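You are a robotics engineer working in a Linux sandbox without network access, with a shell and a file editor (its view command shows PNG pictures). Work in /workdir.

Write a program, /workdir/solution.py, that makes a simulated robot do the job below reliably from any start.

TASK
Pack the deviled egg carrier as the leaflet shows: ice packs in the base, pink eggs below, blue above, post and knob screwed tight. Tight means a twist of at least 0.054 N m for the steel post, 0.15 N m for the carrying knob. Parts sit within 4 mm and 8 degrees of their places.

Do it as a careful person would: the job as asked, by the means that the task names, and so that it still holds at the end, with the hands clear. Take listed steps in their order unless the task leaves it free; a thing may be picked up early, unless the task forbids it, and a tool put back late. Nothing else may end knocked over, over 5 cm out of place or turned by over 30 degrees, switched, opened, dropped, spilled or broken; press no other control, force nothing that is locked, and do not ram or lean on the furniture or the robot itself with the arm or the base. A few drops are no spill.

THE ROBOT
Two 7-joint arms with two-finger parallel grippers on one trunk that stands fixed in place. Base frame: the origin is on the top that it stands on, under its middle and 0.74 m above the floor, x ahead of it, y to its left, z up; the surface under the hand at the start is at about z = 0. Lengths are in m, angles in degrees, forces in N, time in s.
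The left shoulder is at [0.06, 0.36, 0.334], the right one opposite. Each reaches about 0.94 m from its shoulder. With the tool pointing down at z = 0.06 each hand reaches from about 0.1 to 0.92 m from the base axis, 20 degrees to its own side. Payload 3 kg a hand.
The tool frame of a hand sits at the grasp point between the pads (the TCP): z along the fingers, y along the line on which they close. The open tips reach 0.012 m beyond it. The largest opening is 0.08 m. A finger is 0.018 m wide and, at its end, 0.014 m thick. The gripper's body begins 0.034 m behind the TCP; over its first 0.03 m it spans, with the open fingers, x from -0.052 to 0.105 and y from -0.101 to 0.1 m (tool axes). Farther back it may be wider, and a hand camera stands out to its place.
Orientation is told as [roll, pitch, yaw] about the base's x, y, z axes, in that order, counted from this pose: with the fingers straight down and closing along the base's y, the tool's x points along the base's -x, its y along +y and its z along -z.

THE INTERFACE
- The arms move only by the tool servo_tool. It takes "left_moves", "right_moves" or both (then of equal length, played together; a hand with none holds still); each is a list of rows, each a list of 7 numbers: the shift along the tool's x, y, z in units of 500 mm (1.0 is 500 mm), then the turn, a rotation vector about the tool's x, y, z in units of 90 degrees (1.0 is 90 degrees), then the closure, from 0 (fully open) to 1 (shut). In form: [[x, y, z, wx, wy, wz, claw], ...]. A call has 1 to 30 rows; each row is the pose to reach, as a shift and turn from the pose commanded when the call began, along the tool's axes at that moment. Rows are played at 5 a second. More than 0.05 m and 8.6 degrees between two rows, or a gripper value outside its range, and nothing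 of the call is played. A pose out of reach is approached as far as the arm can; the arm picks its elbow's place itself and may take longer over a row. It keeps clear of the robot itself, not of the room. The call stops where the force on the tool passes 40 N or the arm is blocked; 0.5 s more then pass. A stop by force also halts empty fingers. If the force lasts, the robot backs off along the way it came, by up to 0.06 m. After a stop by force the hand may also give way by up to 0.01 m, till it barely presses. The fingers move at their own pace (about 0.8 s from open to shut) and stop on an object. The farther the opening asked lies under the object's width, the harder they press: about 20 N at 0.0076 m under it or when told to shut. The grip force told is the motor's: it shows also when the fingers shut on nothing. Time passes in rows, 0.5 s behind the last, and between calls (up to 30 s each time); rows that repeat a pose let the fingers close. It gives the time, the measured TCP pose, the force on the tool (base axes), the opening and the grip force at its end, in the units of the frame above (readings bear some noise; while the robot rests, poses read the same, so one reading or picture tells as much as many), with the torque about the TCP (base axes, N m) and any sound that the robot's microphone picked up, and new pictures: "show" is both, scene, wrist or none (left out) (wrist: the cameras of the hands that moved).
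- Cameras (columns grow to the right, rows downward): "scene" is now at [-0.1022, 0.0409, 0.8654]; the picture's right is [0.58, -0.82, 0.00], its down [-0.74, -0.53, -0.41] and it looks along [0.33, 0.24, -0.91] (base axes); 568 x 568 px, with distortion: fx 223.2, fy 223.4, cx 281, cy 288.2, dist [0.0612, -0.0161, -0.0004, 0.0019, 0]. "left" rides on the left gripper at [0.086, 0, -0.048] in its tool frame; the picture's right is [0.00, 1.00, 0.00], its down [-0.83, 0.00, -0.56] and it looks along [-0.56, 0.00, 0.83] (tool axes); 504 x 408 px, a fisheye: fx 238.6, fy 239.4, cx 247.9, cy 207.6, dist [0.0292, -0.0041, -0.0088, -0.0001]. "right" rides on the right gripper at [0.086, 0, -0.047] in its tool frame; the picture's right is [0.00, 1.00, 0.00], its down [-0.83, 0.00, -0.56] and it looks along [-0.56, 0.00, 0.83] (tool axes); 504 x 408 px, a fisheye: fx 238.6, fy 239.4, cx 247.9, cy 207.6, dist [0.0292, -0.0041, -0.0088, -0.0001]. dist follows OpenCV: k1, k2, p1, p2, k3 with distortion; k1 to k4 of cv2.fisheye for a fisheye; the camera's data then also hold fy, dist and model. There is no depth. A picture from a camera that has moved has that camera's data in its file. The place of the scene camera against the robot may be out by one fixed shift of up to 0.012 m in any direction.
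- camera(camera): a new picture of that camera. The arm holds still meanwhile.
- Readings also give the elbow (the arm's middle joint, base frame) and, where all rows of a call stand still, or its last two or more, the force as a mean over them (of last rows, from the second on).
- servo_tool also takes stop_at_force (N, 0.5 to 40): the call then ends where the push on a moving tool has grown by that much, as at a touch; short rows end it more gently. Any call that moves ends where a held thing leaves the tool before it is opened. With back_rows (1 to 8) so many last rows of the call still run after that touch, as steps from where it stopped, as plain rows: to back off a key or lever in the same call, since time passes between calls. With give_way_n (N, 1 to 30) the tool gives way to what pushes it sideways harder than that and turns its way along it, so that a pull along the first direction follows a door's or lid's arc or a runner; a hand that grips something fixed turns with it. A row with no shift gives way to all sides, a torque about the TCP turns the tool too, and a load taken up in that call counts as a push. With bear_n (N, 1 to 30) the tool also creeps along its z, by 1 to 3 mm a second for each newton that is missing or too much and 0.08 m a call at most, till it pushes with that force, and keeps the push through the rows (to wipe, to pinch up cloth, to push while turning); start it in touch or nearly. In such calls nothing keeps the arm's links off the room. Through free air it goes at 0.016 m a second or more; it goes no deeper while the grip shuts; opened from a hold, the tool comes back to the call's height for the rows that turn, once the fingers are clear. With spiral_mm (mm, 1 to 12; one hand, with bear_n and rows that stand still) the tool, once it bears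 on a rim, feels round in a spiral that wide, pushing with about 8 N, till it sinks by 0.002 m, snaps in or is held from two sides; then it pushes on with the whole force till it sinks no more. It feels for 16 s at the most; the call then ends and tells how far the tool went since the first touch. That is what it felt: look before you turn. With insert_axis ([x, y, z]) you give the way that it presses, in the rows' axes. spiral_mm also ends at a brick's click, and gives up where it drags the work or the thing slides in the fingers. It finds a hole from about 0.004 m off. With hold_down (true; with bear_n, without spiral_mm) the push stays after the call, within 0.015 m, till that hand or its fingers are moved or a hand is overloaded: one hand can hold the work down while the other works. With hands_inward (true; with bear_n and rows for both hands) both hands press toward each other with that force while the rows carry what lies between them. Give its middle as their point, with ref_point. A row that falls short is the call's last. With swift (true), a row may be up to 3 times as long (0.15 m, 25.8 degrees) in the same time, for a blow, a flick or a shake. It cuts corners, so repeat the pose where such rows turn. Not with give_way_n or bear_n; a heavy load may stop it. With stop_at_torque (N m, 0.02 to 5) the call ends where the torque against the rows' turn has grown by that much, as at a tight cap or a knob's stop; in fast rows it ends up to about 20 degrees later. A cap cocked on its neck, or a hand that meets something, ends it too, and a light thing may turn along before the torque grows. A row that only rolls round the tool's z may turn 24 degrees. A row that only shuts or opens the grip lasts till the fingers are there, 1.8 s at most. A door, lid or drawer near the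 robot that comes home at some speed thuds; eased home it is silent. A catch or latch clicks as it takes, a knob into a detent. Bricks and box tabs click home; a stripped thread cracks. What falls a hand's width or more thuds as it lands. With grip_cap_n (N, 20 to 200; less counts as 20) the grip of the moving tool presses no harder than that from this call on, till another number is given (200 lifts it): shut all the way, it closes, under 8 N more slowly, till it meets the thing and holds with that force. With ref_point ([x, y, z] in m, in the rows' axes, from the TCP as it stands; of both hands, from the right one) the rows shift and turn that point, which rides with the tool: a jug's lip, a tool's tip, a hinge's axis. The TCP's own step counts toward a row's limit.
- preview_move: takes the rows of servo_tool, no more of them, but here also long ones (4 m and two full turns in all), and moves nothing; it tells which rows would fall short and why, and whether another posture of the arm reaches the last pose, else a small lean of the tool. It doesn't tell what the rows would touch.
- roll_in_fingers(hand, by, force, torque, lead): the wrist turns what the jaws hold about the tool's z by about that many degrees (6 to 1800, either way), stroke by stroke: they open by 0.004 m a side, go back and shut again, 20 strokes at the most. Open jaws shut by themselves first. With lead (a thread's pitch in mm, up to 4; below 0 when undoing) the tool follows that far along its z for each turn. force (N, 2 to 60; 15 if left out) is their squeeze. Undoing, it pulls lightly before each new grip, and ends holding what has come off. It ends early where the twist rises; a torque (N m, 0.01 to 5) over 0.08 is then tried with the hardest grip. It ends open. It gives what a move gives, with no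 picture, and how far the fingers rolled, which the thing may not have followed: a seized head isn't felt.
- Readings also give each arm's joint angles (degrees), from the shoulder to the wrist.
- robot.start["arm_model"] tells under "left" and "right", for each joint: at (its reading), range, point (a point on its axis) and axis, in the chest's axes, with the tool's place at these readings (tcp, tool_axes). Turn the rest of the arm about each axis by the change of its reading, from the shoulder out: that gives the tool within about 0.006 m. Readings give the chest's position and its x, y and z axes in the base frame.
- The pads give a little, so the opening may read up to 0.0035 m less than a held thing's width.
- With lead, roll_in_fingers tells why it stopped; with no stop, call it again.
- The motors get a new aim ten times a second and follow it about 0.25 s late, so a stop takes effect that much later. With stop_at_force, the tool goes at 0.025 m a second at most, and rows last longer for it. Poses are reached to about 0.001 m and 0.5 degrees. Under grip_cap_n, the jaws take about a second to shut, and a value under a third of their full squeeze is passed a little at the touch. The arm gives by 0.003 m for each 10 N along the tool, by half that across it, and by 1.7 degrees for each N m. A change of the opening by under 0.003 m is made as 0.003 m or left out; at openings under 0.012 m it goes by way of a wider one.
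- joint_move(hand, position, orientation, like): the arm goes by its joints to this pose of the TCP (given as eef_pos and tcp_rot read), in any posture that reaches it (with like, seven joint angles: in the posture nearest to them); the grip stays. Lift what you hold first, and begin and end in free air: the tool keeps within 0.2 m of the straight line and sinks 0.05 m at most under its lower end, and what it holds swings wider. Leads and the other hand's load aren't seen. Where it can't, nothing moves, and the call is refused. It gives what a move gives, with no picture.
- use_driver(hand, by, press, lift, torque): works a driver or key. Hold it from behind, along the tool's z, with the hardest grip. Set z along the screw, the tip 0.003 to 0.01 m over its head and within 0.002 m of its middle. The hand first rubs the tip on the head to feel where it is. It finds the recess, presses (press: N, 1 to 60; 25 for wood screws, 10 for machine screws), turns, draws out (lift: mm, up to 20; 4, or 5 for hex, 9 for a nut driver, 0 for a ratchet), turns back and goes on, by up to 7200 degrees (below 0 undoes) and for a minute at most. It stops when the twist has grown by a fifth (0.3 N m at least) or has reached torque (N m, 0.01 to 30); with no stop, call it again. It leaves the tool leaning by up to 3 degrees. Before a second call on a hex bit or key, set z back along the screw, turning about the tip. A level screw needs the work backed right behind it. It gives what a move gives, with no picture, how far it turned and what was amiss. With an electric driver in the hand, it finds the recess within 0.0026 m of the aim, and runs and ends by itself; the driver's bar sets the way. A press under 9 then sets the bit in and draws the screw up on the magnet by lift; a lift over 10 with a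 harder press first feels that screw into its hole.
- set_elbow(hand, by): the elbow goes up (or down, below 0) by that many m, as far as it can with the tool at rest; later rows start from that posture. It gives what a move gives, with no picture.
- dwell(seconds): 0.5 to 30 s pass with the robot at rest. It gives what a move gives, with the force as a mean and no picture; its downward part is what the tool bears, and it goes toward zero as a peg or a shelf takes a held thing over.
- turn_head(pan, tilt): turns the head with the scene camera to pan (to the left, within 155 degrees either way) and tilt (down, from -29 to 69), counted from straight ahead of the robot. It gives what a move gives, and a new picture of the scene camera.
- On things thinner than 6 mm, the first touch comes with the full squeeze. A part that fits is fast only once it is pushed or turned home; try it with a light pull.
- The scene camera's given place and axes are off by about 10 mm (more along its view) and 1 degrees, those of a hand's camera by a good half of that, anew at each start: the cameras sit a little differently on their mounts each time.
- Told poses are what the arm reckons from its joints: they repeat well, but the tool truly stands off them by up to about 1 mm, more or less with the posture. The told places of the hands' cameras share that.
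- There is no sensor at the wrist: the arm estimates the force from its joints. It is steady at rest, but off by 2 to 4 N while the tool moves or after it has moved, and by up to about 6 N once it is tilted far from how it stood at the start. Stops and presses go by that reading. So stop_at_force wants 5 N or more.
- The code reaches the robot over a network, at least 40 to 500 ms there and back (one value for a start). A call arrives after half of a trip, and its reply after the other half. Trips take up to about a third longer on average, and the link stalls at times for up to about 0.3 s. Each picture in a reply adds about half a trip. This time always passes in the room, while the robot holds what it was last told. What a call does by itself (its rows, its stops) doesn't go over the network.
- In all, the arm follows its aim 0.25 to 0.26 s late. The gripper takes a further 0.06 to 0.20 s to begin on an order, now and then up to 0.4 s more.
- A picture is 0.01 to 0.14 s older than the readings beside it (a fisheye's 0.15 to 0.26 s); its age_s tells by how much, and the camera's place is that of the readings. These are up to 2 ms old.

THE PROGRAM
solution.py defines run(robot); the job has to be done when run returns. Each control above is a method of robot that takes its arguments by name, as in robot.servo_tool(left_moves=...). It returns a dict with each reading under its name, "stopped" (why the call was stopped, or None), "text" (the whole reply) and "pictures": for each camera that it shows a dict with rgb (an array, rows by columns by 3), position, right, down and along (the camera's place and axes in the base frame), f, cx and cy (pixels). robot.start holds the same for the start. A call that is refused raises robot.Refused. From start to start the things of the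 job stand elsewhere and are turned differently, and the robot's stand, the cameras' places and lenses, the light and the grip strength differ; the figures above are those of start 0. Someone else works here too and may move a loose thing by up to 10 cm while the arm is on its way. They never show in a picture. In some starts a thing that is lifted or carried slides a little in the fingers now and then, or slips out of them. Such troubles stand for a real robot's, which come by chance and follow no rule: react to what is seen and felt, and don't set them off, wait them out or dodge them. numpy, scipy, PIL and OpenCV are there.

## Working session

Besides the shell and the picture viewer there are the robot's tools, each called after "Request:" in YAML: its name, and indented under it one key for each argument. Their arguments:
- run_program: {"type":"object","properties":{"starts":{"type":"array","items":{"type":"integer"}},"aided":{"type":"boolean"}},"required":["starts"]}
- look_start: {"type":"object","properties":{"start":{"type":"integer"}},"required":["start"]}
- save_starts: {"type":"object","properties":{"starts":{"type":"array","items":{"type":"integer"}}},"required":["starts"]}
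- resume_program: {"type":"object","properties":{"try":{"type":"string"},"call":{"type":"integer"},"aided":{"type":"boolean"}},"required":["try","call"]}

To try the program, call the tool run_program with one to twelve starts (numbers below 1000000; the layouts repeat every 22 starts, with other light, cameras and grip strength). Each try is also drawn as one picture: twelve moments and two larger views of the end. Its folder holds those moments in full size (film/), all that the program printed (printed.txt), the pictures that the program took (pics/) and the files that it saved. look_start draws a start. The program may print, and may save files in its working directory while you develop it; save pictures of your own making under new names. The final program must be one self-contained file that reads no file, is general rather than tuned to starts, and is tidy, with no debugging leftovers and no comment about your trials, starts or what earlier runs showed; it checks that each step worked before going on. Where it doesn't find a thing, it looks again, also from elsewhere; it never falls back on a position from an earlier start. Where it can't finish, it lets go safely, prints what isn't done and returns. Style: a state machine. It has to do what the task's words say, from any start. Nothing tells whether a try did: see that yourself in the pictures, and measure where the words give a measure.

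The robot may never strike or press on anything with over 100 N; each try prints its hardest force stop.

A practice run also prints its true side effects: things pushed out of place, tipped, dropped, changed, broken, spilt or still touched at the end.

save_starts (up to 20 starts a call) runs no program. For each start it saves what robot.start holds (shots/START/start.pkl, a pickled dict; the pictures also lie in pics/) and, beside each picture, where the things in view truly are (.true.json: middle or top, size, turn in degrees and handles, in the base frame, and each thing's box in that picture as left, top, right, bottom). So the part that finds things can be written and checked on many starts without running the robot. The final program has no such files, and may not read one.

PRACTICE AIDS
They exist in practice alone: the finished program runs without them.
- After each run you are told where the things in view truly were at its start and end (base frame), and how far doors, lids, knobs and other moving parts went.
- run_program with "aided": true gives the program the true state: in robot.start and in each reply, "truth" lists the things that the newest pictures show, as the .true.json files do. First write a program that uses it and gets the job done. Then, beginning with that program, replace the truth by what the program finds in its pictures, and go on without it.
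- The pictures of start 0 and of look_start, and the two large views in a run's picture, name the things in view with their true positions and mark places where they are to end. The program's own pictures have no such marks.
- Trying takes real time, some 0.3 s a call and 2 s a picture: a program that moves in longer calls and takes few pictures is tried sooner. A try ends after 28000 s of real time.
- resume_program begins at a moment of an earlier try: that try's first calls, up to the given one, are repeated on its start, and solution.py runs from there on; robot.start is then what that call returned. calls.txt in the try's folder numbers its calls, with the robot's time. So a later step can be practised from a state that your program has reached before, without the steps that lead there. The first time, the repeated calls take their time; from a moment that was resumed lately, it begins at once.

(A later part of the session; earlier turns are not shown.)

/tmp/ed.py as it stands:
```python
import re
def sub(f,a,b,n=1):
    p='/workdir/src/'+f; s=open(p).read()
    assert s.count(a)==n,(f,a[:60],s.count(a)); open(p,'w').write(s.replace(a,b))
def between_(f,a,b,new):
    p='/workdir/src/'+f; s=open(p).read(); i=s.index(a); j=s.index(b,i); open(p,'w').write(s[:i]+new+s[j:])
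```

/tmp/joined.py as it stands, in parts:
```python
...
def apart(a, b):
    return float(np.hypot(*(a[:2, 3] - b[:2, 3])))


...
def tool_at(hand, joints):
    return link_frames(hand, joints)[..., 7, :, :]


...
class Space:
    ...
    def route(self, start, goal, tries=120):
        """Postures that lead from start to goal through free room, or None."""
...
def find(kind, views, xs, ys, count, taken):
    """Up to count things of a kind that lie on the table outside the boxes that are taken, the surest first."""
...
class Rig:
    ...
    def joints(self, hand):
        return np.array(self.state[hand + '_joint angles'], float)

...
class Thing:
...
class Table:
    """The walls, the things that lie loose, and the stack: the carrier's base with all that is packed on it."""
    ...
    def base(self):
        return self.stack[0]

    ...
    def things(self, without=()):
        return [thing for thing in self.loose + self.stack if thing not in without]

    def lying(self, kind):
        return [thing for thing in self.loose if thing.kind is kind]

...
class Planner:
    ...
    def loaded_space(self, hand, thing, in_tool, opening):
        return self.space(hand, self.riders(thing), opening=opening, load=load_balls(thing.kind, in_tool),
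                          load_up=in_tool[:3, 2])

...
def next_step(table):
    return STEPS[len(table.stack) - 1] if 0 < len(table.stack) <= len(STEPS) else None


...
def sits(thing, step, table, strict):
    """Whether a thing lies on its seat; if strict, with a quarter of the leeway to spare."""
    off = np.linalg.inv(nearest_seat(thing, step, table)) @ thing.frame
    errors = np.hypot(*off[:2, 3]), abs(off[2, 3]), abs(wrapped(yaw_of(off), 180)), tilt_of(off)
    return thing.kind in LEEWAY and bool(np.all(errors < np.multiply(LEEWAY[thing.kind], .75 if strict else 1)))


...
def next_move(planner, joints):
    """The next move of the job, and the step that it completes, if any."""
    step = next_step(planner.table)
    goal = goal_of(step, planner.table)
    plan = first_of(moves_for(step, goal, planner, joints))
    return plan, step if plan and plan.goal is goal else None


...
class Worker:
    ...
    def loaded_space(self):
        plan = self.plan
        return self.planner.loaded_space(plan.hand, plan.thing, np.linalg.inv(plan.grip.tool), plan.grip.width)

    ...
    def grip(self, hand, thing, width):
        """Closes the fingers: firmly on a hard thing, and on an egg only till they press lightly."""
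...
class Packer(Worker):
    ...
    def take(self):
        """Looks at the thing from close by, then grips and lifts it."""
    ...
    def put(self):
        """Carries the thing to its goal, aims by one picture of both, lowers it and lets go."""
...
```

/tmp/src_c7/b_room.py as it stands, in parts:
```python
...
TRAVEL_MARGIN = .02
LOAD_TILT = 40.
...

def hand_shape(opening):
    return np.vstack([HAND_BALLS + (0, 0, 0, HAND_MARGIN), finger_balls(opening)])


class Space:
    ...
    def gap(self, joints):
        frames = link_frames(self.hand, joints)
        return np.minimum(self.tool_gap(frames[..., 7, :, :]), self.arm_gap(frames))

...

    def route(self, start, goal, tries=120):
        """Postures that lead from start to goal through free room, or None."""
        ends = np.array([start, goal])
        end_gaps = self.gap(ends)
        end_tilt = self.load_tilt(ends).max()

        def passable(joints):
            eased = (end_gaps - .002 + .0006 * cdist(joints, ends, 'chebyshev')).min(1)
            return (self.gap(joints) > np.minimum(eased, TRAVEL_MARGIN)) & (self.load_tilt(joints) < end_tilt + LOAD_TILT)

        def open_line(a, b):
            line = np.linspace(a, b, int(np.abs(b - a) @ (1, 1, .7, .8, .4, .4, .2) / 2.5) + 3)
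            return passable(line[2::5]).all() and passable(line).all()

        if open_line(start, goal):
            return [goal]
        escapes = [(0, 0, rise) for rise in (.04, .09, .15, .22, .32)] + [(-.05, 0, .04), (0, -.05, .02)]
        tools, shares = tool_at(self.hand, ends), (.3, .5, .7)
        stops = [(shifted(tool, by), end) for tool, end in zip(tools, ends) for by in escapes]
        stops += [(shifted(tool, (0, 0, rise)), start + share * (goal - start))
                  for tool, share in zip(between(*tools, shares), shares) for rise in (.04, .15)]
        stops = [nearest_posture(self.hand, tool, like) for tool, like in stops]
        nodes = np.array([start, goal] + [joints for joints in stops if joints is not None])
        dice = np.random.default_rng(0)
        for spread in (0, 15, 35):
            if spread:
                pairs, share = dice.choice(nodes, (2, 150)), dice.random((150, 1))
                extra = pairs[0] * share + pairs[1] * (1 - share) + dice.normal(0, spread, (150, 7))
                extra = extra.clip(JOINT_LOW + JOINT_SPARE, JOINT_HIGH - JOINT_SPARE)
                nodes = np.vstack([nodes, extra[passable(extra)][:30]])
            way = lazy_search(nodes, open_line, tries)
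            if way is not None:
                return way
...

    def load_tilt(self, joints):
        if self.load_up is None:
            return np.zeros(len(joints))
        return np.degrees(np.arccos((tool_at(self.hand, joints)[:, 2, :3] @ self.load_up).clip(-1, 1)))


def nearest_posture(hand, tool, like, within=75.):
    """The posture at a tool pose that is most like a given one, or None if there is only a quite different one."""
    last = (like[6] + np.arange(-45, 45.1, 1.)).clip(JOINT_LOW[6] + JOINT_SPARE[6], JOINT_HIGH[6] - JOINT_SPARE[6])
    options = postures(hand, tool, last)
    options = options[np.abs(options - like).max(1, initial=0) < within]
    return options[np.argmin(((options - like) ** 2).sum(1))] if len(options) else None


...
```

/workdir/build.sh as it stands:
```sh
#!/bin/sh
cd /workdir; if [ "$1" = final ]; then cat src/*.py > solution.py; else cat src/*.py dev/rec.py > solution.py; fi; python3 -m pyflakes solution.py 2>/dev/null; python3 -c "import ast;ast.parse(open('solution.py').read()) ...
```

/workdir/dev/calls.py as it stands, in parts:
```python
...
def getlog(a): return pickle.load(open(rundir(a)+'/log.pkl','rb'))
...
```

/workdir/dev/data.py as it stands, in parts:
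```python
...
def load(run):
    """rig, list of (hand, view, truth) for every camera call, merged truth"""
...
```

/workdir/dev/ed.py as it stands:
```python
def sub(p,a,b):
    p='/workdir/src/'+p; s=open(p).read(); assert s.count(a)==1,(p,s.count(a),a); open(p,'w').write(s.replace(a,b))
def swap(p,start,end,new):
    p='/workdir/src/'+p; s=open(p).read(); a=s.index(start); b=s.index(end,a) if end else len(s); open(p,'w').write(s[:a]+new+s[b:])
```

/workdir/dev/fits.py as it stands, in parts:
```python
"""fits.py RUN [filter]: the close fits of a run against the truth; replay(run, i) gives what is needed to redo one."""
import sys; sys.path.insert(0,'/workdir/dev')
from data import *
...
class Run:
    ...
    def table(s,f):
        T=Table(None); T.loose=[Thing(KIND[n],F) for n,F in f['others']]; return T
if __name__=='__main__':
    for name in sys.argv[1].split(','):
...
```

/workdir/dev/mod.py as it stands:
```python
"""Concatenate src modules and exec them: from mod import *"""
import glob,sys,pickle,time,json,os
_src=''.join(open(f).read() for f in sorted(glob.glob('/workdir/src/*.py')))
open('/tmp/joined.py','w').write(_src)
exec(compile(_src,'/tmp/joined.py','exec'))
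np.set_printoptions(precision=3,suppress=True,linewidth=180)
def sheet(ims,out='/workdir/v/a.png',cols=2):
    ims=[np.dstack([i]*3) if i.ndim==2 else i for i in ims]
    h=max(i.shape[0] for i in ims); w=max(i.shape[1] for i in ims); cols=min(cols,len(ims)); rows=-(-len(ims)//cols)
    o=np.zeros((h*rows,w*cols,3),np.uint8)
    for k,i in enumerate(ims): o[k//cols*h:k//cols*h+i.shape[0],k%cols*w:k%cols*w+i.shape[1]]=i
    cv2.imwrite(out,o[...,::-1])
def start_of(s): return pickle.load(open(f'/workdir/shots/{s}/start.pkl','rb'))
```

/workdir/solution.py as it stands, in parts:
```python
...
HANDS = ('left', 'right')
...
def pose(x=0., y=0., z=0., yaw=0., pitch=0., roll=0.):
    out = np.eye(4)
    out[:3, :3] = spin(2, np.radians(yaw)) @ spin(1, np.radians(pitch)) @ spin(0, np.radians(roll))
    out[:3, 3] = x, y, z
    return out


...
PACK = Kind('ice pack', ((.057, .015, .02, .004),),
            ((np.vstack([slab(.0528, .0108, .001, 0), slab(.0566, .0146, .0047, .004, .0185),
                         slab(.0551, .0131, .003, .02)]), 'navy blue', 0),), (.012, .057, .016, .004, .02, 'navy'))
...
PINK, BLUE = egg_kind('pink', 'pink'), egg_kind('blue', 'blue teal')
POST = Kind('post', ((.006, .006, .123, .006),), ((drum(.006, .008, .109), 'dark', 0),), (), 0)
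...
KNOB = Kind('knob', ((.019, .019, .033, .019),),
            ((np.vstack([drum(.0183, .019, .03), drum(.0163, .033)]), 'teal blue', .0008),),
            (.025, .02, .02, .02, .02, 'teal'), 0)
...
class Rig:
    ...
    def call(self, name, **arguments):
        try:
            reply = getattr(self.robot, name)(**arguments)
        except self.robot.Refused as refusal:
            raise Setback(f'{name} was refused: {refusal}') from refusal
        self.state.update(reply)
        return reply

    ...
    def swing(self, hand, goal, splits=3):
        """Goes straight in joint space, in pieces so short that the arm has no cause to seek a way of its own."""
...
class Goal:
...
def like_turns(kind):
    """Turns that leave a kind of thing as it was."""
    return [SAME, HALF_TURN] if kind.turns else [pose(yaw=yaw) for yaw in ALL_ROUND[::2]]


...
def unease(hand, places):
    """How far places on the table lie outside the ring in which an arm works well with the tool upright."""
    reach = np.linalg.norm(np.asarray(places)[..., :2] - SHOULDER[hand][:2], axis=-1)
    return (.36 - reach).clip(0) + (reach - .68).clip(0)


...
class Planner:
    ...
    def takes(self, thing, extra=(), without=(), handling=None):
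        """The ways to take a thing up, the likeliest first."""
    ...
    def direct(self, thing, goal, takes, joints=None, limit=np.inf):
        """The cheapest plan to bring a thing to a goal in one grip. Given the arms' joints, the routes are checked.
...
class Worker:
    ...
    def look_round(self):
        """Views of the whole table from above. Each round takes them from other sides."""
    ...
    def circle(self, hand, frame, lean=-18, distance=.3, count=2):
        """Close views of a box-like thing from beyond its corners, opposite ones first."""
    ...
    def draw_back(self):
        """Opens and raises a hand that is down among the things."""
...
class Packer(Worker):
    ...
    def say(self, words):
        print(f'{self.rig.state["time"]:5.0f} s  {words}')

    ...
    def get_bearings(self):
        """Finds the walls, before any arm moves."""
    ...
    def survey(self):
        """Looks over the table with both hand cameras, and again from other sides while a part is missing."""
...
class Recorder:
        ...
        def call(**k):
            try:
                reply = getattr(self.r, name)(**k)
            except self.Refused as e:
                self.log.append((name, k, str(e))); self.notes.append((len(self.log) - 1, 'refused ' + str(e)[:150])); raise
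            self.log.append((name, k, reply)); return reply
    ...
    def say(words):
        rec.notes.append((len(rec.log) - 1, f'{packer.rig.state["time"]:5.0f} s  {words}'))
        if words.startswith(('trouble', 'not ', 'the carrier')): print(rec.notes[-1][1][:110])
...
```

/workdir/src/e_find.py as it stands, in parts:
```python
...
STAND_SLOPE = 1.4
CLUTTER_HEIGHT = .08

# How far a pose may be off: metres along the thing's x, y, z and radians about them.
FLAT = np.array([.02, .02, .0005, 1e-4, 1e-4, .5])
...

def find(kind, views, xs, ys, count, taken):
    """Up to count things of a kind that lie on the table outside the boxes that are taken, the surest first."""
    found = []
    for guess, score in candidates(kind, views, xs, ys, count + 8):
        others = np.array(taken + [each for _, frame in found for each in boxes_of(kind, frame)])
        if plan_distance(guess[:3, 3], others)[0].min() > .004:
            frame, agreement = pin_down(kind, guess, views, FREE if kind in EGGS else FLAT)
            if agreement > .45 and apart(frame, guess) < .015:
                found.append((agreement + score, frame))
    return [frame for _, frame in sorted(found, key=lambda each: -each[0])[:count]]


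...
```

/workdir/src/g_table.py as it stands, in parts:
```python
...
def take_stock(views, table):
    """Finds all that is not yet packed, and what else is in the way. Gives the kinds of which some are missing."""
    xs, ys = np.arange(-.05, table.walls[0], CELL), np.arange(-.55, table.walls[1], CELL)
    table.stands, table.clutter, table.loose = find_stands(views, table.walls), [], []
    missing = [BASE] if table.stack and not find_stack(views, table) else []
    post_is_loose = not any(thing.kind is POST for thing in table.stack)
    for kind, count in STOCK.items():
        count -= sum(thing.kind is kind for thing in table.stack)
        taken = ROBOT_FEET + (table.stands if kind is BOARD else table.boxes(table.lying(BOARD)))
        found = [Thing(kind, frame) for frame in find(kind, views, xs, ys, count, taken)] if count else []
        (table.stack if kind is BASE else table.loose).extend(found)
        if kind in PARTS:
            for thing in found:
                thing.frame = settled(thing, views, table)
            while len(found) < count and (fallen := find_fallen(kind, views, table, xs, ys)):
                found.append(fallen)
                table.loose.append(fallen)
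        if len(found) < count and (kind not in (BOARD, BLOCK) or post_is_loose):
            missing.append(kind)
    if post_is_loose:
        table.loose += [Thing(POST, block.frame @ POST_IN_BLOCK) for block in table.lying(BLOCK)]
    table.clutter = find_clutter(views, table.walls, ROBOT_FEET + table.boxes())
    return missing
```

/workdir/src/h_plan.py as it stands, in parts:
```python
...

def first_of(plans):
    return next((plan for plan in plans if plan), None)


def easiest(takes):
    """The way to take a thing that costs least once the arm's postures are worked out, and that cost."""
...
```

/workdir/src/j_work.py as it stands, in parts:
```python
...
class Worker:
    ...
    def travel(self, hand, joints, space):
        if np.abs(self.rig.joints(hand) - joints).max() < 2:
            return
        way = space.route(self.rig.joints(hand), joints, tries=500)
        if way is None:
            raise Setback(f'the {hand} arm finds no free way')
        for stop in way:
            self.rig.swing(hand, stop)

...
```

```bash
cd /workdir; python3 dev/calls.py 053_start683 442 464 | cut -c1-200; echo; python3 dev/calls.py 053_start683 510 519 | cut -c1-200; echo; python3 dev/calls.py 053_start809 256 262 | cut -c1-200; cat dev/resume.py; cat dev/q14.py
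```

```text
442 cam
443 793 servo r 1r [0, 0, 0] w51  p [444.3, 221.3, 195.1] [-0.1, -17.8, -138.1] F [0.8, -0.7, -3.5] w50.7 g0.0  
444 798 joint r  p [433.8, -241.7, 221.3] [-0.1, 0.2, 18.0] F [2.1, -0.5, -4.1] w50.7 g0.0  
445 799 joint r  p [484.3, -241.7, 181.3] [-0.1, 0.2, 18.2] F [-0.2, -1.2, -0.5] w50.7 g0.1  
446 cam
447 800 joint r  p [484.5, -241.5, 141.5] [-0.2, 0.1, 18.2] F [0.2, 0.3, 0.3] w50.7 g0.0  
448 803 servo r 5r [0, 0, 36] w51 stop7.0 p [485.2, -242.1, 105.2] [0.3, 0.0, 17.7] F [0.4, 1.9, -0.5] w50.7 g0.0  
449 804 servo r 1r [0, 0, 0] w0  p [485.0, -242.2, 105.2] [0.3, 0.0, 17.6] F [0.5, 0.9, 0.2] w31.3 g30.0  
450 805 servo r 4r [0, 0, -40] w0  p [485.0, -242.0, 145.6] [0.3, 0.0, 17.6] F [-0.2, 0.0, -2.8] w31.3 g29.9  
451 806 joint r  p [485.0, -292.2, 165.7] [0.3, -0.1, 17.6] F [-0.5, 0.5, -2.5] w31.3 g29.6  
452 808 joint r  p [462.9, -39.6, 365.5] [0.1, 0.0, 18.4] F [1.1, -0.3, -3.4] w31.3 g29.4  
453 811 joint r  p [442.1, 161.4, 285.7] [-0.1, -0.1, 19.0] F [-0.1, -0.4, -3.9] w30.9 g30.2  
454 cam
455 813 joint r  p [337.5, 126.5, 265.0] [-0.1, 0.0, 18.9] F [1.9, -0.5, -4.6] w30.9 g30.2  
456 814 servo r 2r [0, 0, 0] w0  p [337.6, 126.5, 265.2] [0.0, 0.0, 18.9] F [1.8, -0.6, -4.6] w30.9 g30.4  
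457 820 servo r 12r [0, 0, 138] w0 stop7.0 p [338.3, 127.1, 138.4] [0.0, 0.0, 18.9] F [0.3, 0.4, -4.0] w30.9 g29.7 stopped in row 10 (right hand): the force on the tool changed by as mu 
458 821 servo r 4r [1, 0, 11] w0 stop7.0 p [338.3, 127.2, 138.5] [0.0, -0.1, 18.9] F [1.6, 0.6, -5.1] w30.9 g30.1 stopped in row 2 (right hand): the force on the tool changed by as muc 
459 828 servo r 29r [0, 0, 0] w0 bear3 inse[0.0017453283658983088, -0.0, 0.9999984769132877] p [337.7, 127.2, 138.0] [0.0, 0.1, 18.3] F [-0.7, 0.1, 2.5] w30.9 g30.2  
460 834 servo r 29r [-1, 0, 0] w0 bear3 inse[0.0017453283658983088, -0.0, 0.9999984769132877] p [338.9, 126.8, 137.6] [0.3, -0.3, 18.3] F [0.2, -0.2, 1.7] w30.9 g30.2  
461 840 servo r 29r [0, 1, 0] w0 bear3 inse[0.0017453283658983088, -0.0, 0.9999984769132877] p [337.9, 127.2, 137.2] [-0.1, -0.3, 19.5] F [1.5, 0.1, -0.5] w30.9 g30.0  
462 844 servo r 13r [-1, 0, -128] w0  p [338.4, 128.3, 264.0] [-0.1, -0.2, 19.5] F [0.9, 0.9, -4.3] w30.9 g29.8  
463 845 joint r  p [382.2, 17.4, 268.6] [-0.3, -0.3, 19.2] F [-0.1, 1.0, -3.4] w30.9 g29.9  
464 848 joint r  p [483.8, -291.3, 165.7] [0.0, 0.1, 18.2] F [0.0, 0.3, -4.2] w30.9 g29.8  

510 922 servo r 4r [0, 0, -40] w0  p [483.1, -242.6, 146.0] [0.1, 0.2, 63.2] F [1.1, -0.1, -5.3] w31.3 g30.0  
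511 924 joint r  p [445.4, -117.2, 227.8] [0.0, 0.0, 63.6] F [1.1, 0.7, -4.6] w31.3 g29.8  
512 926 joint r  p [358.4, 173.8, 285.4] [-0.2, 0.1, 65.5] F [0.9, -1.1, -3.8] w31.3 g30.2  
513 cam
514 927 joint r  p [338.0, 128.1, 266.2] [-0.2, 0.1, 65.4] F [1.5, 0.7, -3.1] w31.3 g30.2  
515 928 servo r 2r [0, 0, 1] w0  p [338.1, 128.0, 265.3] [0.1, -0.3, 65.4] F [0.5, -0.3, -1.8] w31.3 g30.3  
516 935 servo r 12r [1, 0, 138] w0 stop7.0 p [338.0, 127.6, 130.0] [0.1, 0.1, 65.3] F [-1.1, -2.0, 1.6] w31.3 g30.1  
517 936 servo r 1r [0, 0, 0] w47  p [337.9, 127.4, 130.1] [0.1, 0.1, 65.4] F [1.1, -0.7, -3.0] w47.3 g0.1  
518 938 servo r 3r [0, 0, -30] w47  p [337.5, 127.5, 157.2] [0.1, 0.0, 65.4] F [0.0, 1.2, -3.8] w47.3 g0.0  
519 939 joint r  p [337.8, 127.1, 205.3] [0.1, 0.0, 65.4] F [-1.7, 2.0, -4.7] w47.3 g0.2  

256 488 joint l  p [295.6, 259.0, 164.2] [-20.6, 1.9, 130.4] F [1.3, -1.4, -1.7] w66.4 g0.0  
257 490 joint l  p [64.9, 197.3, 93.2] [-0.1, -14.7, 108.9] F [2.5, -0.3, -0.2] w66.4 g0.1  
258 cam
259 492 joint l  p [61.7, 209.3, 53.7] [-0.2, -15.0, 109.7] F [0.7, 0.9, 0.2] w66.4 g0.0  
260 494 servo l 5r [0, 0, 35] w66 stop7.0 p [59.7, 215.3, 31.2] [-0.1, -15.1, 109.4] F [1.5, 0.4, 0.2] w66.4 g0.1  
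261 496 servo l 1r [0, 0, 0] w76  p [59.7, 215.3, 31.3] [-0.1, -15.0, 109.4] F [1.5, 0.4, 0.2] w76.4 g0.1  
262 498 servo l 3r [0, 0, -40] w76 stop14.0 p [63.0, 205.6, 70.4] [-0.2, -15.0, 109.3] F [0.1, 0.1, -1.1] w76.4 g0.0  
"""resume.py RUN TIME [STOP_AT] [probe file]: builds a solution that goes on from the last choose at or before that sim time."""
import sys,pickle,glob,os
d=sorted(glob.glob(f'/workdir/runs/*{sys.argv[1]}'))[-1]
t,s=[m for m in pickle.load(open(d+'/dev.pkl','rb'))['marks'] if m[0]<=float(sys.argv[2])+1][-1]
call=min((abs(float(l.split()[1])-t),-int(l.split()[0])) for l in open(d+'/calls.txt'))
os.system('/workdir/build.sh >/dev/null')
with open('/workdir/solution.py','a') as f:
    f.write(f'\nRESUME = {s!r}\n')
    if len(sys.argv)>3: f.write(f'STOP_AT = {sys.argv[3]}\n')
    if len(sys.argv)>4: f.write(open(sys.argv[4]).read())
print('try',os.path.basename(d),'call',-call[1],'time',t,'stack',len(s['stack']))

def spill(p, share):
    """Carries the held thing some share of the way to its goal and lets it fall while moving."""
    rig, plan = p.rig, p.plan; hand = plan.hand
    way = p.loaded_space().route(rig.joints(hand), plan.put.raised, tries=500)
    track = np.vstack([np.linspace(a, b, 30) for a, b in zip([rig.joints(hand)] + way, way)]); tools = tool_at(hand, track)
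    run = np.append(0, np.cumsum(np.linalg.norm(np.diff(tools[:, :3, 3], axis=0), axis=1)))
    at = lambda s: int(min(np.searchsorted(run, s), len(run) - 1)); s = share * min(run[-1], .2)
    if at(s - .03) > 0: rig.swing(hand, track[at(s - .03)])
    first = rig.rows(hand, [tools[at(s)]], .025); both = rig.rows(hand, [tools[at(s)], tools[at(s + .04)], tools[at(s + .04)]], .025)
    for r in both[max(len(first) - 1, 0):]: r[6] = 1 - (plan.grip.width + .012) / .08
    rig.call('servo_tool', **{hand + '_moves': both[:30]}); rig.asked[hand] = plan.grip.width + .012
    return tools[at(s)]

def probe(p):
    dice = np.random.default_rng(int(sum(p.rig.state['pictures']['left']['rgb'][100, :, 0].astype(int)))); put = p.put
    def put_():
        kind = p.plan.thing.kind
        if kind in FAULTS and (p.step or kind is BASE) and p.loaded_space().route(p.rig.joints(p.plan.hand), p.plan.put.raised):
            FAULTS.remove(kind); hand = p.plan.hand; at = spill(p, dice.uniform(.3, 1)); p.rig.set_opening(hand, 0.); p.taken_at = None
            T = [t for t in p.rig.call('camera', camera='scene').get('truth', []) + p.rig.call('camera', camera=hand).get('truth', []) if kind.name.split()[0] in t['name']]
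            t = min(T, key=lambda t: np.hypot(*(np.array(t['centre'][:2]) - at[:2, 3]))) if T else None
            raise Trouble(f"DROP {kind.name} " + (f"{((np.linalg.inv(p.table.base.frame) @ np.r_[t['centre'], 1])[:3] * 1000).round()} tilt {t['tilt']}" if t else ''))
        return put()
    put_.__name__ = 'put'; p.put = put_
    p.run()
```

```bash
cd /workdir; cat dev/ed.py; cat > dev/e1.py <<'E'
import sys; sys.path.insert(0,'/workdir/dev')
from ed import *
sub('e_find','''def find(kind, views, xs, ys, count, taken):
    """Up to count things of a kind that lie on the table outside the boxes that are taken, the surest first."""
''','''def find(kind, views, xs, ys, count, taken, base=None):
    """Up to count things of a kind that lie on the table outside the boxes that are taken, the surest first.

    The job's things lie together, so a likeness far from the carrier's base counts for less.
    """
''')
sub('e_find','''            if agreement > .45 and apart(frame, guess) < .015:
                found.append((agreement + score, frame))
''','''            agreement -= max(apart(frame, base.frame) - SPREAD, 0) if base else 0
            if agreement > .45 and apart(frame, guess) < .015:
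                found.append((agreement + score / 3, frame))
''')
sub('e_find','''CLUTTER_HEIGHT = .08
''','''CLUTTER_HEIGHT = .08
SPREAD = .55
''')
sub('g_table','''find(kind, views, xs, ys, count, taken)] if count else []''','''find(kind, views, xs, ys, count, taken, *table.stack[:1])] if count else []''')
E
python3 dev/e1.py; cat > dev/t_high.py <<'E'
import sys; sys.path.insert(0,'/workdir/dev')
from fits import *
rows=[]
for d in sorted(sum((glob.glob('/workdir/runs/'+p) for p in sys.argv[1].split(',')),[])):
    log=getlog(os.path.basename(d)); notes=[(int(l.split()[0]),l) for l in open(d+'/notes.txt') if 'PLAN' in l]
    for (a,l),(b,_) in zip(notes,notes[1:]+[(len(log),'')]):
        hand=l.split('PLAN')[1].split()[0]; kind=l.split(hand)[1].split(' at ')[0].strip()
        ms=[(i,r) for i,(n,k,r) in enumerate(log) if a<i<=b and isinstance(r,dict) and n!='camera']
        # loaded part: from first servo lift to next servo after joint moves
        names=[(log[i][0],i) for i,_ in ms]
        try:
            j=next(k for k,(n,i) in enumerate(names) if n=='servo_tool' and log[i][1].get(hand+'_moves',[[0]*7])[-1][2]<-.04 and log[i][1].get('stop_at_force') is None)
        except StopIteration: continue
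        track=[np.array(log[names[j][1]][2][hand+'_joint angles'])]
        for n,i in names[j+1:]:
            if n=='joint_move': track.append(np.array(log[i][2][hand+'_joint angles']))
            elif n=='servo_tool': break
        if len(track)<2: continue
        T=tool_at(hand,np.vstack([np.linspace(p,q,20) for p,q in zip(track,track[1:])]))[:,:3,3]
        run=np.linalg.norm(np.diff(T,axis=0),axis=1)
        rows.append((kind,T[:,2].max()-max(T[0,2],T[-1,2]),(T[1:,2]*run).sum()/run.sum()-T[0,2],run.sum(),np.linalg.norm(T[0]-T[-1])))
for kind in sorted({r[0] for r in rows}):
    a=np.array([r[1:] for r in rows if r[0]==kind]); print(f'{kind:9s} n{len(a):3d} excess pct50/80/95',np.percentile(a[:,0],(50,80,95)).round(3),'mean over start',np.percentile(a[:,1],(50,80,95)).round(3),'len',np.percentile(a[:,2],(50,80,95)).round(2),'straight',np.median(a[:,3]).round(2))
E
python3 dev/t_high.py '053*,052*'
```

```text
def sub(p,a,b):
    p='/workdir/src/'+p; s=open(p).read(); assert s.count(a)==1,(p,s.count(a),a); open(p,'w').write(s.replace(a,b))
def swap(p,start,end,new):
    p='/workdir/src/'+p; s=open(p).read(); a=s.index(start); b=s.index(end,a) if end else len(s); open(p,'w').write(s[:a]+new+s[b:])
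base      n 13 excess pct50/80/95 [0.001 0.001 0.001] mean over start [0.001 0.001 0.001] len [0.11 0.12 0.14] straight 0.11
blue egg  n 60 excess pct50/80/95 [0.04  0.146 0.187] mean over start [0.068 0.111 0.128] len [0.36 0.49 0.78] straight 0.27
cover     n 18 excess pct50/80/95 [0.02  0.096 0.162] mean over start [0.103 0.133 0.16 ] len [0.64 0.71 0.98] straight 0.42
ice pack  n 46 excess pct50/80/95 [0.031 0.09  0.219] mean over start [0.029 0.054 0.1  ] len [0.19 0.46 0.94] straight 0.16
knob      n 24 excess pct50/80/95 [0.    0.04  0.201] mean over start [0.073 0.092 0.124] len [0.42 0.54 0.75] straight 0.35
pink egg  n 54 excess pct50/80/95 [0.007 0.061 0.131] mean over start [0.033 0.057 0.094] len [0.33 0.47 0.62] straight 0.29
post      n 16 excess pct50/80/95 [0.013 0.03  0.037] mean over start [0.029 0.037 0.043] len [0.44 0.47 0.54] straight 0.42
tray      n 62 excess pct50/80/95 [0.02  0.032 0.088] mean over start [0.035 0.09  0.111] len [0.27 0.44 0.54] straight 0.18Traceback (most recent call last):
  File "/workdir/dev/e1.py", line 3, in <module>
    sub('e_find','''def find(kind, views, xs, ys, count, taken):
    ~~~^^^^^^^^^^^^^^^^^^^^^^^^^^^^^^^^^^^^^^^^^^^^^^^^^^^^^^^^^
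        """Up to count things of a kind that lie on the table outside the boxes that are taken, the surest first."""
        ^^^^^^^^^^^^^^^^^^^^^^^^^^^^^^^^^^^^^^^^^^^^^^^^^^^^^^^^^^^^^^^^^^^^^^^^^^^^^^^^^^^^^^^^^^^^^^^^^^^^^^^^^^^^
    ...<4 lines>...
        """
        ^^^
    ''')
    ^^^^
  File "/workdir/dev/ed.py", line 2, in sub
    p='/workdir/src/'+p; s=open(p).read(); assert s.count(a)==1,(p,s.count(a),a); open(p,'w').write(s.replace(a,b))
                           ~~~~^^^
FileNotFoundError: [Errno 2] No such file or directory: '/workdir/src/e_find'
```

```bash
cd /workdir; sed -i "s/sub('\([a-z_]*\)'/sub('\1.py'/" dev/e1.py; python3 dev/e1.py; cat dev/mod.py; cat > dev/t_route.py <<'E'
import sys,time; sys.path.insert(0,'/workdir/dev')
from fits import *
import fits
def table_of(s):
    made=lambda things:[Thing(KIND[x['kind']],np.array(x['frame']),x['home']) for x in things]
    t=Table(np.array(s['walls'])); t.stands,t.clutter,t.loose,t.stack=s['stands'],s['clutter'],made(s['loose']),made(s['stack'])
    return t,Planner(t,{h:np.array(j) for h,j in s['parked'].items()})
if __name__=='__main__':
    cache='/workdir/dev/routes.pkl'
    if not os.path.exists(cache):
        cases=[]
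        for d in sorted(glob.glob('/workdir/runs/053*'))+sorted(glob.glob('/workdir/runs/052*'))[:4]:
            seen=set()
            for tt,s in pickle.load(open(d+'/dev.pkl','rb'))['marks']:
                t,P=table_of(s)
                if not next_step(t) or len(t.stack) in seen: continue
                if any(sits(x,next_step(t),t,True) for x in t.lying(next_step(t).kind)): continue
                seen.add(len(t.stack))
                plan,step=next_move(P,P.parked)
                if plan and plan.grip.width: cases.append((s,plan.hand,t.things().index(plan.thing),plan.grip.tool,plan.grip.width,plan.take.raised,plan.put.raised))
        pickle.dump(cases,open(cache,'wb'))
    rows=[]; t0=time.process_time()
    for s,hand,i,tool,width,a,b in pickle.load(open(cache,'rb')):
        t,P=table_of(s); thing=t.things()[i]
        way=P.loaded_space(hand,thing,np.linalg.inv(tool),width).route(a,b,500)
        if way is None: print('none'); continue
        track=[a]+way; T=tool_at(hand,np.vstack([np.linspace(p,q,20) for p,q in zip(track,track[1:])]))[:,:3,3]; run=np.linalg.norm(np.diff(T,axis=0),axis=1)
        rows.append((thing.kind.name,T[:,2].max()-max(T[0,2],T[-1,2]),(T[1:,2]*run).sum()/run.sum()-T[0,2],run.sum(),len(way)))
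    print('cpu',time.process_time()-t0)
    for kind in sorted({r[0] for r in rows}):
        a=np.array([r[1:] for r in rows if r[0]==kind]); print(f'{kind:9s} n{len(a):3d} excess',np.percentile(a[:,0],(50,80,95)).round(3),'mean',np.percentile(a[:,1],(50,80,95)).round(3),'len',np.percentile(a[:,2],(50,80,95)).round(2),'stops',a[:,3].mean().round(1))
E
time python3 dev/t_route.py
```

```text
"""Concatenate src modules and exec them: from mod import *"""
import glob,sys,pickle,time,json,os
_src=''.join(open(f).read() for f in sorted(glob.glob('/workdir/src/*.py')))
open('/tmp/joined.py','w').write(_src)
exec(compile(_src,'/tmp/joined.py','exec'))
np.set_printoptions(precision=3,suppress=True,linewidth=180)
def sheet(ims,out='/workdir/v/a.png',cols=2):
    ims=[np.dstack([i]*3) if i.ndim==2 else i for i in ims]
    h=max(i.shape[0] for i in ims); w=max(i.shape[1] for i in ims); cols=min(cols,len(ims)); rows=-(-len(ims)//cols)
    o=np.zeros((h*rows,w*cols,3),np.uint8)
    for k,i in enumerate(ims): o[k//cols*h:k//cols*h+i.shape[0],k%cols*w:k%cols*w+i.shape[1]]=i
    cv2.imwrite(out,o[...,::-1])
def start_of(s): return pickle.load(open(f'/workdir/shots/{s}/start.pkl','rb'))
cpu 9.493552861000012
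base      n  7 excess [0.    0.001 0.001] mean [0.    0.001 0.001] len [0.11 0.13 0.13] stops 1.0
blue egg  n 53 excess [0.04  0.127 0.16 ] mean [0.065 0.108 0.128] len [0.36 0.5  0.7 ] stops 2.1
cover     n 12 excess [0.005 0.019 0.095] mean [0.085 0.104 0.14 ] len [0.5  0.52 0.6 ] stops 2.2
ice pack  n 24 excess [0.03 0.04 0.15] mean [0.028 0.03  0.074] len [0.17 0.36 0.47] stops 1.8
knob      n 12 excess [0.    0.04  0.166] mean [0.072 0.086 0.142] len [0.35 0.45 0.79] stops 1.6
pink egg  n 47 excess [0.013 0.092 0.136] mean [0.035 0.055 0.105] len [0.33 0.48 0.73] stops 1.7
post      n 12 excess [0.022 0.03  0.089] mean [0.037 0.041 0.076] len [0.45 0.51 0.7 ] stops 1.6
tray      n 13 excess [0.064 0.08  0.09 ] mean [0.114 0.121 0.124] len [0.36 0.41 0.45] stops 2.1
real	3m35.364s
user	3m33.915s
sys	0m1.374s
```

```bash
cd /workdir; cat > dev/e1.py <<'E'
import sys; sys.path.insert(0,'/workdir/dev')
from ed import *
swap('b_room.py','    def route(self, start, goal, tries=120):','        def open_line','''    def route(self, start, goal, tries=120, headroom=np.inf):
        """Postures that lead from start to goal through free room, with the tool no higher than some way over both."""
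        ends = np.array([start, goal])
        tools, end_gaps, end_tilt = tool_at(self.hand, ends), self.gap(ends), self.load_tilt(ends).max()

        def passable(joints):
            eased = (end_gaps - .002 + .0006 * cdist(joints, ends, 'chebyshev')).min(1)
            return ((self.gap(joints) > np.minimum(eased, TRAVEL_MARGIN))
                    & (self.load_tilt(joints) < end_tilt + LOAD_TILT)
                    & (tool_at(self.hand, joints)[:, 2, 3] < tools[:, 2, 3].max() + headroom))

''')
sub('b_room.py','''        tools, shares = tool_at(self.hand, ends), (.3, .5, .7)
''','''        shares = (.3, .5, .7)
''')
sub('b_room.py','''for rise in (.04, .15)]
        stops = [nearest_posture(self.hand, tool, like) for tool, like in stops]
        nodes = np.array([start, goal] + [joints for joints in stops if joints is not None])
''','''for rise in (.01, .04, .09, .15)]
        stops = [nearest_posture(self.hand, tool, like) for tool, like in stops]
        nodes = np.array([start, goal] + [joints for joints in stops if joints is not None])
        nodes = np.vstack([ends, nodes[2:][passable(nodes)[2:]]])
''')
sub('b_room.py','''    def load_tilt(self, joints):''','''    def low_route(self, start, goal):
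        """A route on which a load is carried no higher than it has to be, or None."""
        headrooms = (.045, .095, np.inf) if self.load_up is not None else (np.inf,)
        return first_of(self.route(start, goal, 500, headroom) for headroom in headrooms)

    def load_tilt(self, joints):''')
sub('b_room.py','''def hand_shape(opening):''','''def first_of(options):
    return next((option for option in options if option), None)


def hand_shape(opening):''')
sub('h_plan.py','''def first_of(plans):
    return next((plan for plan in plans if plan), None)


''','')
sub('j_work.py','space.route(self.rig.joints(hand), joints, tries=500)','space.low_route(self.rig.joints(hand), joints)')
E
python3 dev/e1.py; sed -i 's/\.route(a,b,500)/.low_route(a,b)/' dev/t_route.py; python3 dev/t_route.py
```

```text
none
cpu 13.561714821
base      n  7 excess [0.    0.001 0.001] mean [0.    0.001 0.001] len [0.11 0.13 0.13] stops 1.0
blue egg  n 52 excess [0.019 0.04  0.041] mean [0.056 0.084 0.094] len [0.33 0.4  0.5 ] stops 2.3
cover     n 12 excess [0.005 0.025 0.03 ] mean [0.088 0.103 0.114] len [0.49 0.51 0.53] stops 2.3
ice pack  n 24 excess [0.028 0.04  0.04 ] mean [0.023 0.029 0.03 ] len [0.17 0.32 0.39] stops 1.9
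knob      n 12 excess [0.    0.008 0.023] mean [0.07  0.083 0.089] len [0.35 0.45 0.53] stops 1.7
pink egg  n 47 excess [0.001 0.04  0.04 ] mean [0.027 0.041 0.054] len [0.33 0.43 0.59] stops 1.7
post      n 12 excess [0.014 0.03  0.043] mean [0.031 0.038 0.057] len [0.45 0.51 0.7 ] stops 1.7
tray      n 13 excess [0.029 0.029 0.054] mean [0.099 0.101 0.102] len [0.3  0.32 0.39] stops 2.0
```

```bash
cd /workdir; sed -i 's/for spread in (0, 15, 35):/for spread in (0, 15, 35, 25):/' src/b_room.py; python3 dev/t_route.py | head -3
cat > dev/q15.py <<'E'

def spill(p, share):
    """Carries the held thing some share of the way to its goal and lets it fall while moving."""
    rig, plan = p.rig, p.plan; hand = plan.hand
    way = p.loaded_space().low_route(rig.joints(hand), plan.put.raised)
    track = np.vstack([np.linspace(a, b, 30) for a, b in zip([rig.joints(hand)] + way, way)]); tools = tool_at(hand, track)
    run = np.append(0, np.cumsum(np.linalg.norm(np.diff(tools[:, :3, 3], axis=0), axis=1)))
    at = lambda s: int(min(np.searchsorted(run, s), len(run) - 1)); s = share * min(run[-1], .2)
    if at(s - .03) > 0: rig.swing(hand, track[at(s - .03)])
    first = rig.rows(hand, [tools[at(s)]], .025); both = rig.rows(hand, [tools[at(s)], tools[at(s + .04)], tools[at(s + .04)]], .025)
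    for r in both[max(len(first) - 1, 0):]: r[6] = 1 - (plan.grip.width + .012) / .08
    rig.call('servo_tool', **{hand + '_moves': both[:30]}); rig.asked[hand] = plan.grip.width + .012
    return tools[at(s)]

def drop(p, kind, height, dice, share=None):
    joints = lambda: {h: p.rig.joints(h) for h in HANDS}
    for thing in p.table.lying(kind):
        if getattr(thing, 'dropped', 0): continue
        goal = Goal([p.table.base.frame @ pose(z=height) @ t for t in like_turns(kind)], .03)
        for _ in range(3):
            p.plan, p.step = p.planner.direct(thing, goal, p.planner.takes(thing), joints()), None
            if p.plan is None: break
            try:
                if p.take() != p.put: continue
                hand = p.plan.hand; at = spill(p, share or dice.uniform(.25, .9)); p.taken_at = None
            except Trouble as t:
                p.say('trouble ' + str(t)); p.draw_back(); break
            T = [t for t in p.rig.call('camera', camera='scene').get('truth', []) + p.rig.call('camera', camera=hand).get('truth', []) if kind.name.split()[-1] in t['name']]
            t = min(T, key=lambda t: np.hypot(*(np.array(t['centre'][:2]) - at[:2, 3]))) if T else None
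            p.say(f"trouble DROP {kind.name} z{at[2,3]:.3f} " + (f"{np.round(t['centre'],3)} tilt {t['tilt']}" if t else ''))
            thing.dropped = 1
            if t: thing.frame = pose(*t['centre'][:2], 0, t['yaw'])
            return thing

def probe(p):
    dice = np.random.default_rng(int(sum(p.rig.state['pictures']['left']['rgb'][100, :, 0].astype(int))))
    p.get_bearings(); p.survey(); fallen = []
    for kind, height in ((KNOB, .135), (POST, .05), (PINK, .06), (BLUE, .09), (PACK, .04), (PACK, .04)):
        fallen.append(drop(p, kind, height, dice))
    p.look_round()
    for thing in fallen[:2]:
        if thing:
            p.circle(min(HANDS, key=lambda h: unease(h, thing.frame[:3, 3])), thing.frame, 0, .18, 2)
E
./build.sh && cat dev/q15.py >> solution.py
```

```text
none
cpu 15.470353725999999
base      n  7 excess [0.    0.001 0.001] mean [0.    0.001 0.001] len [0.11 0.13 0.13] stops 1.0
2403 solution.py
```

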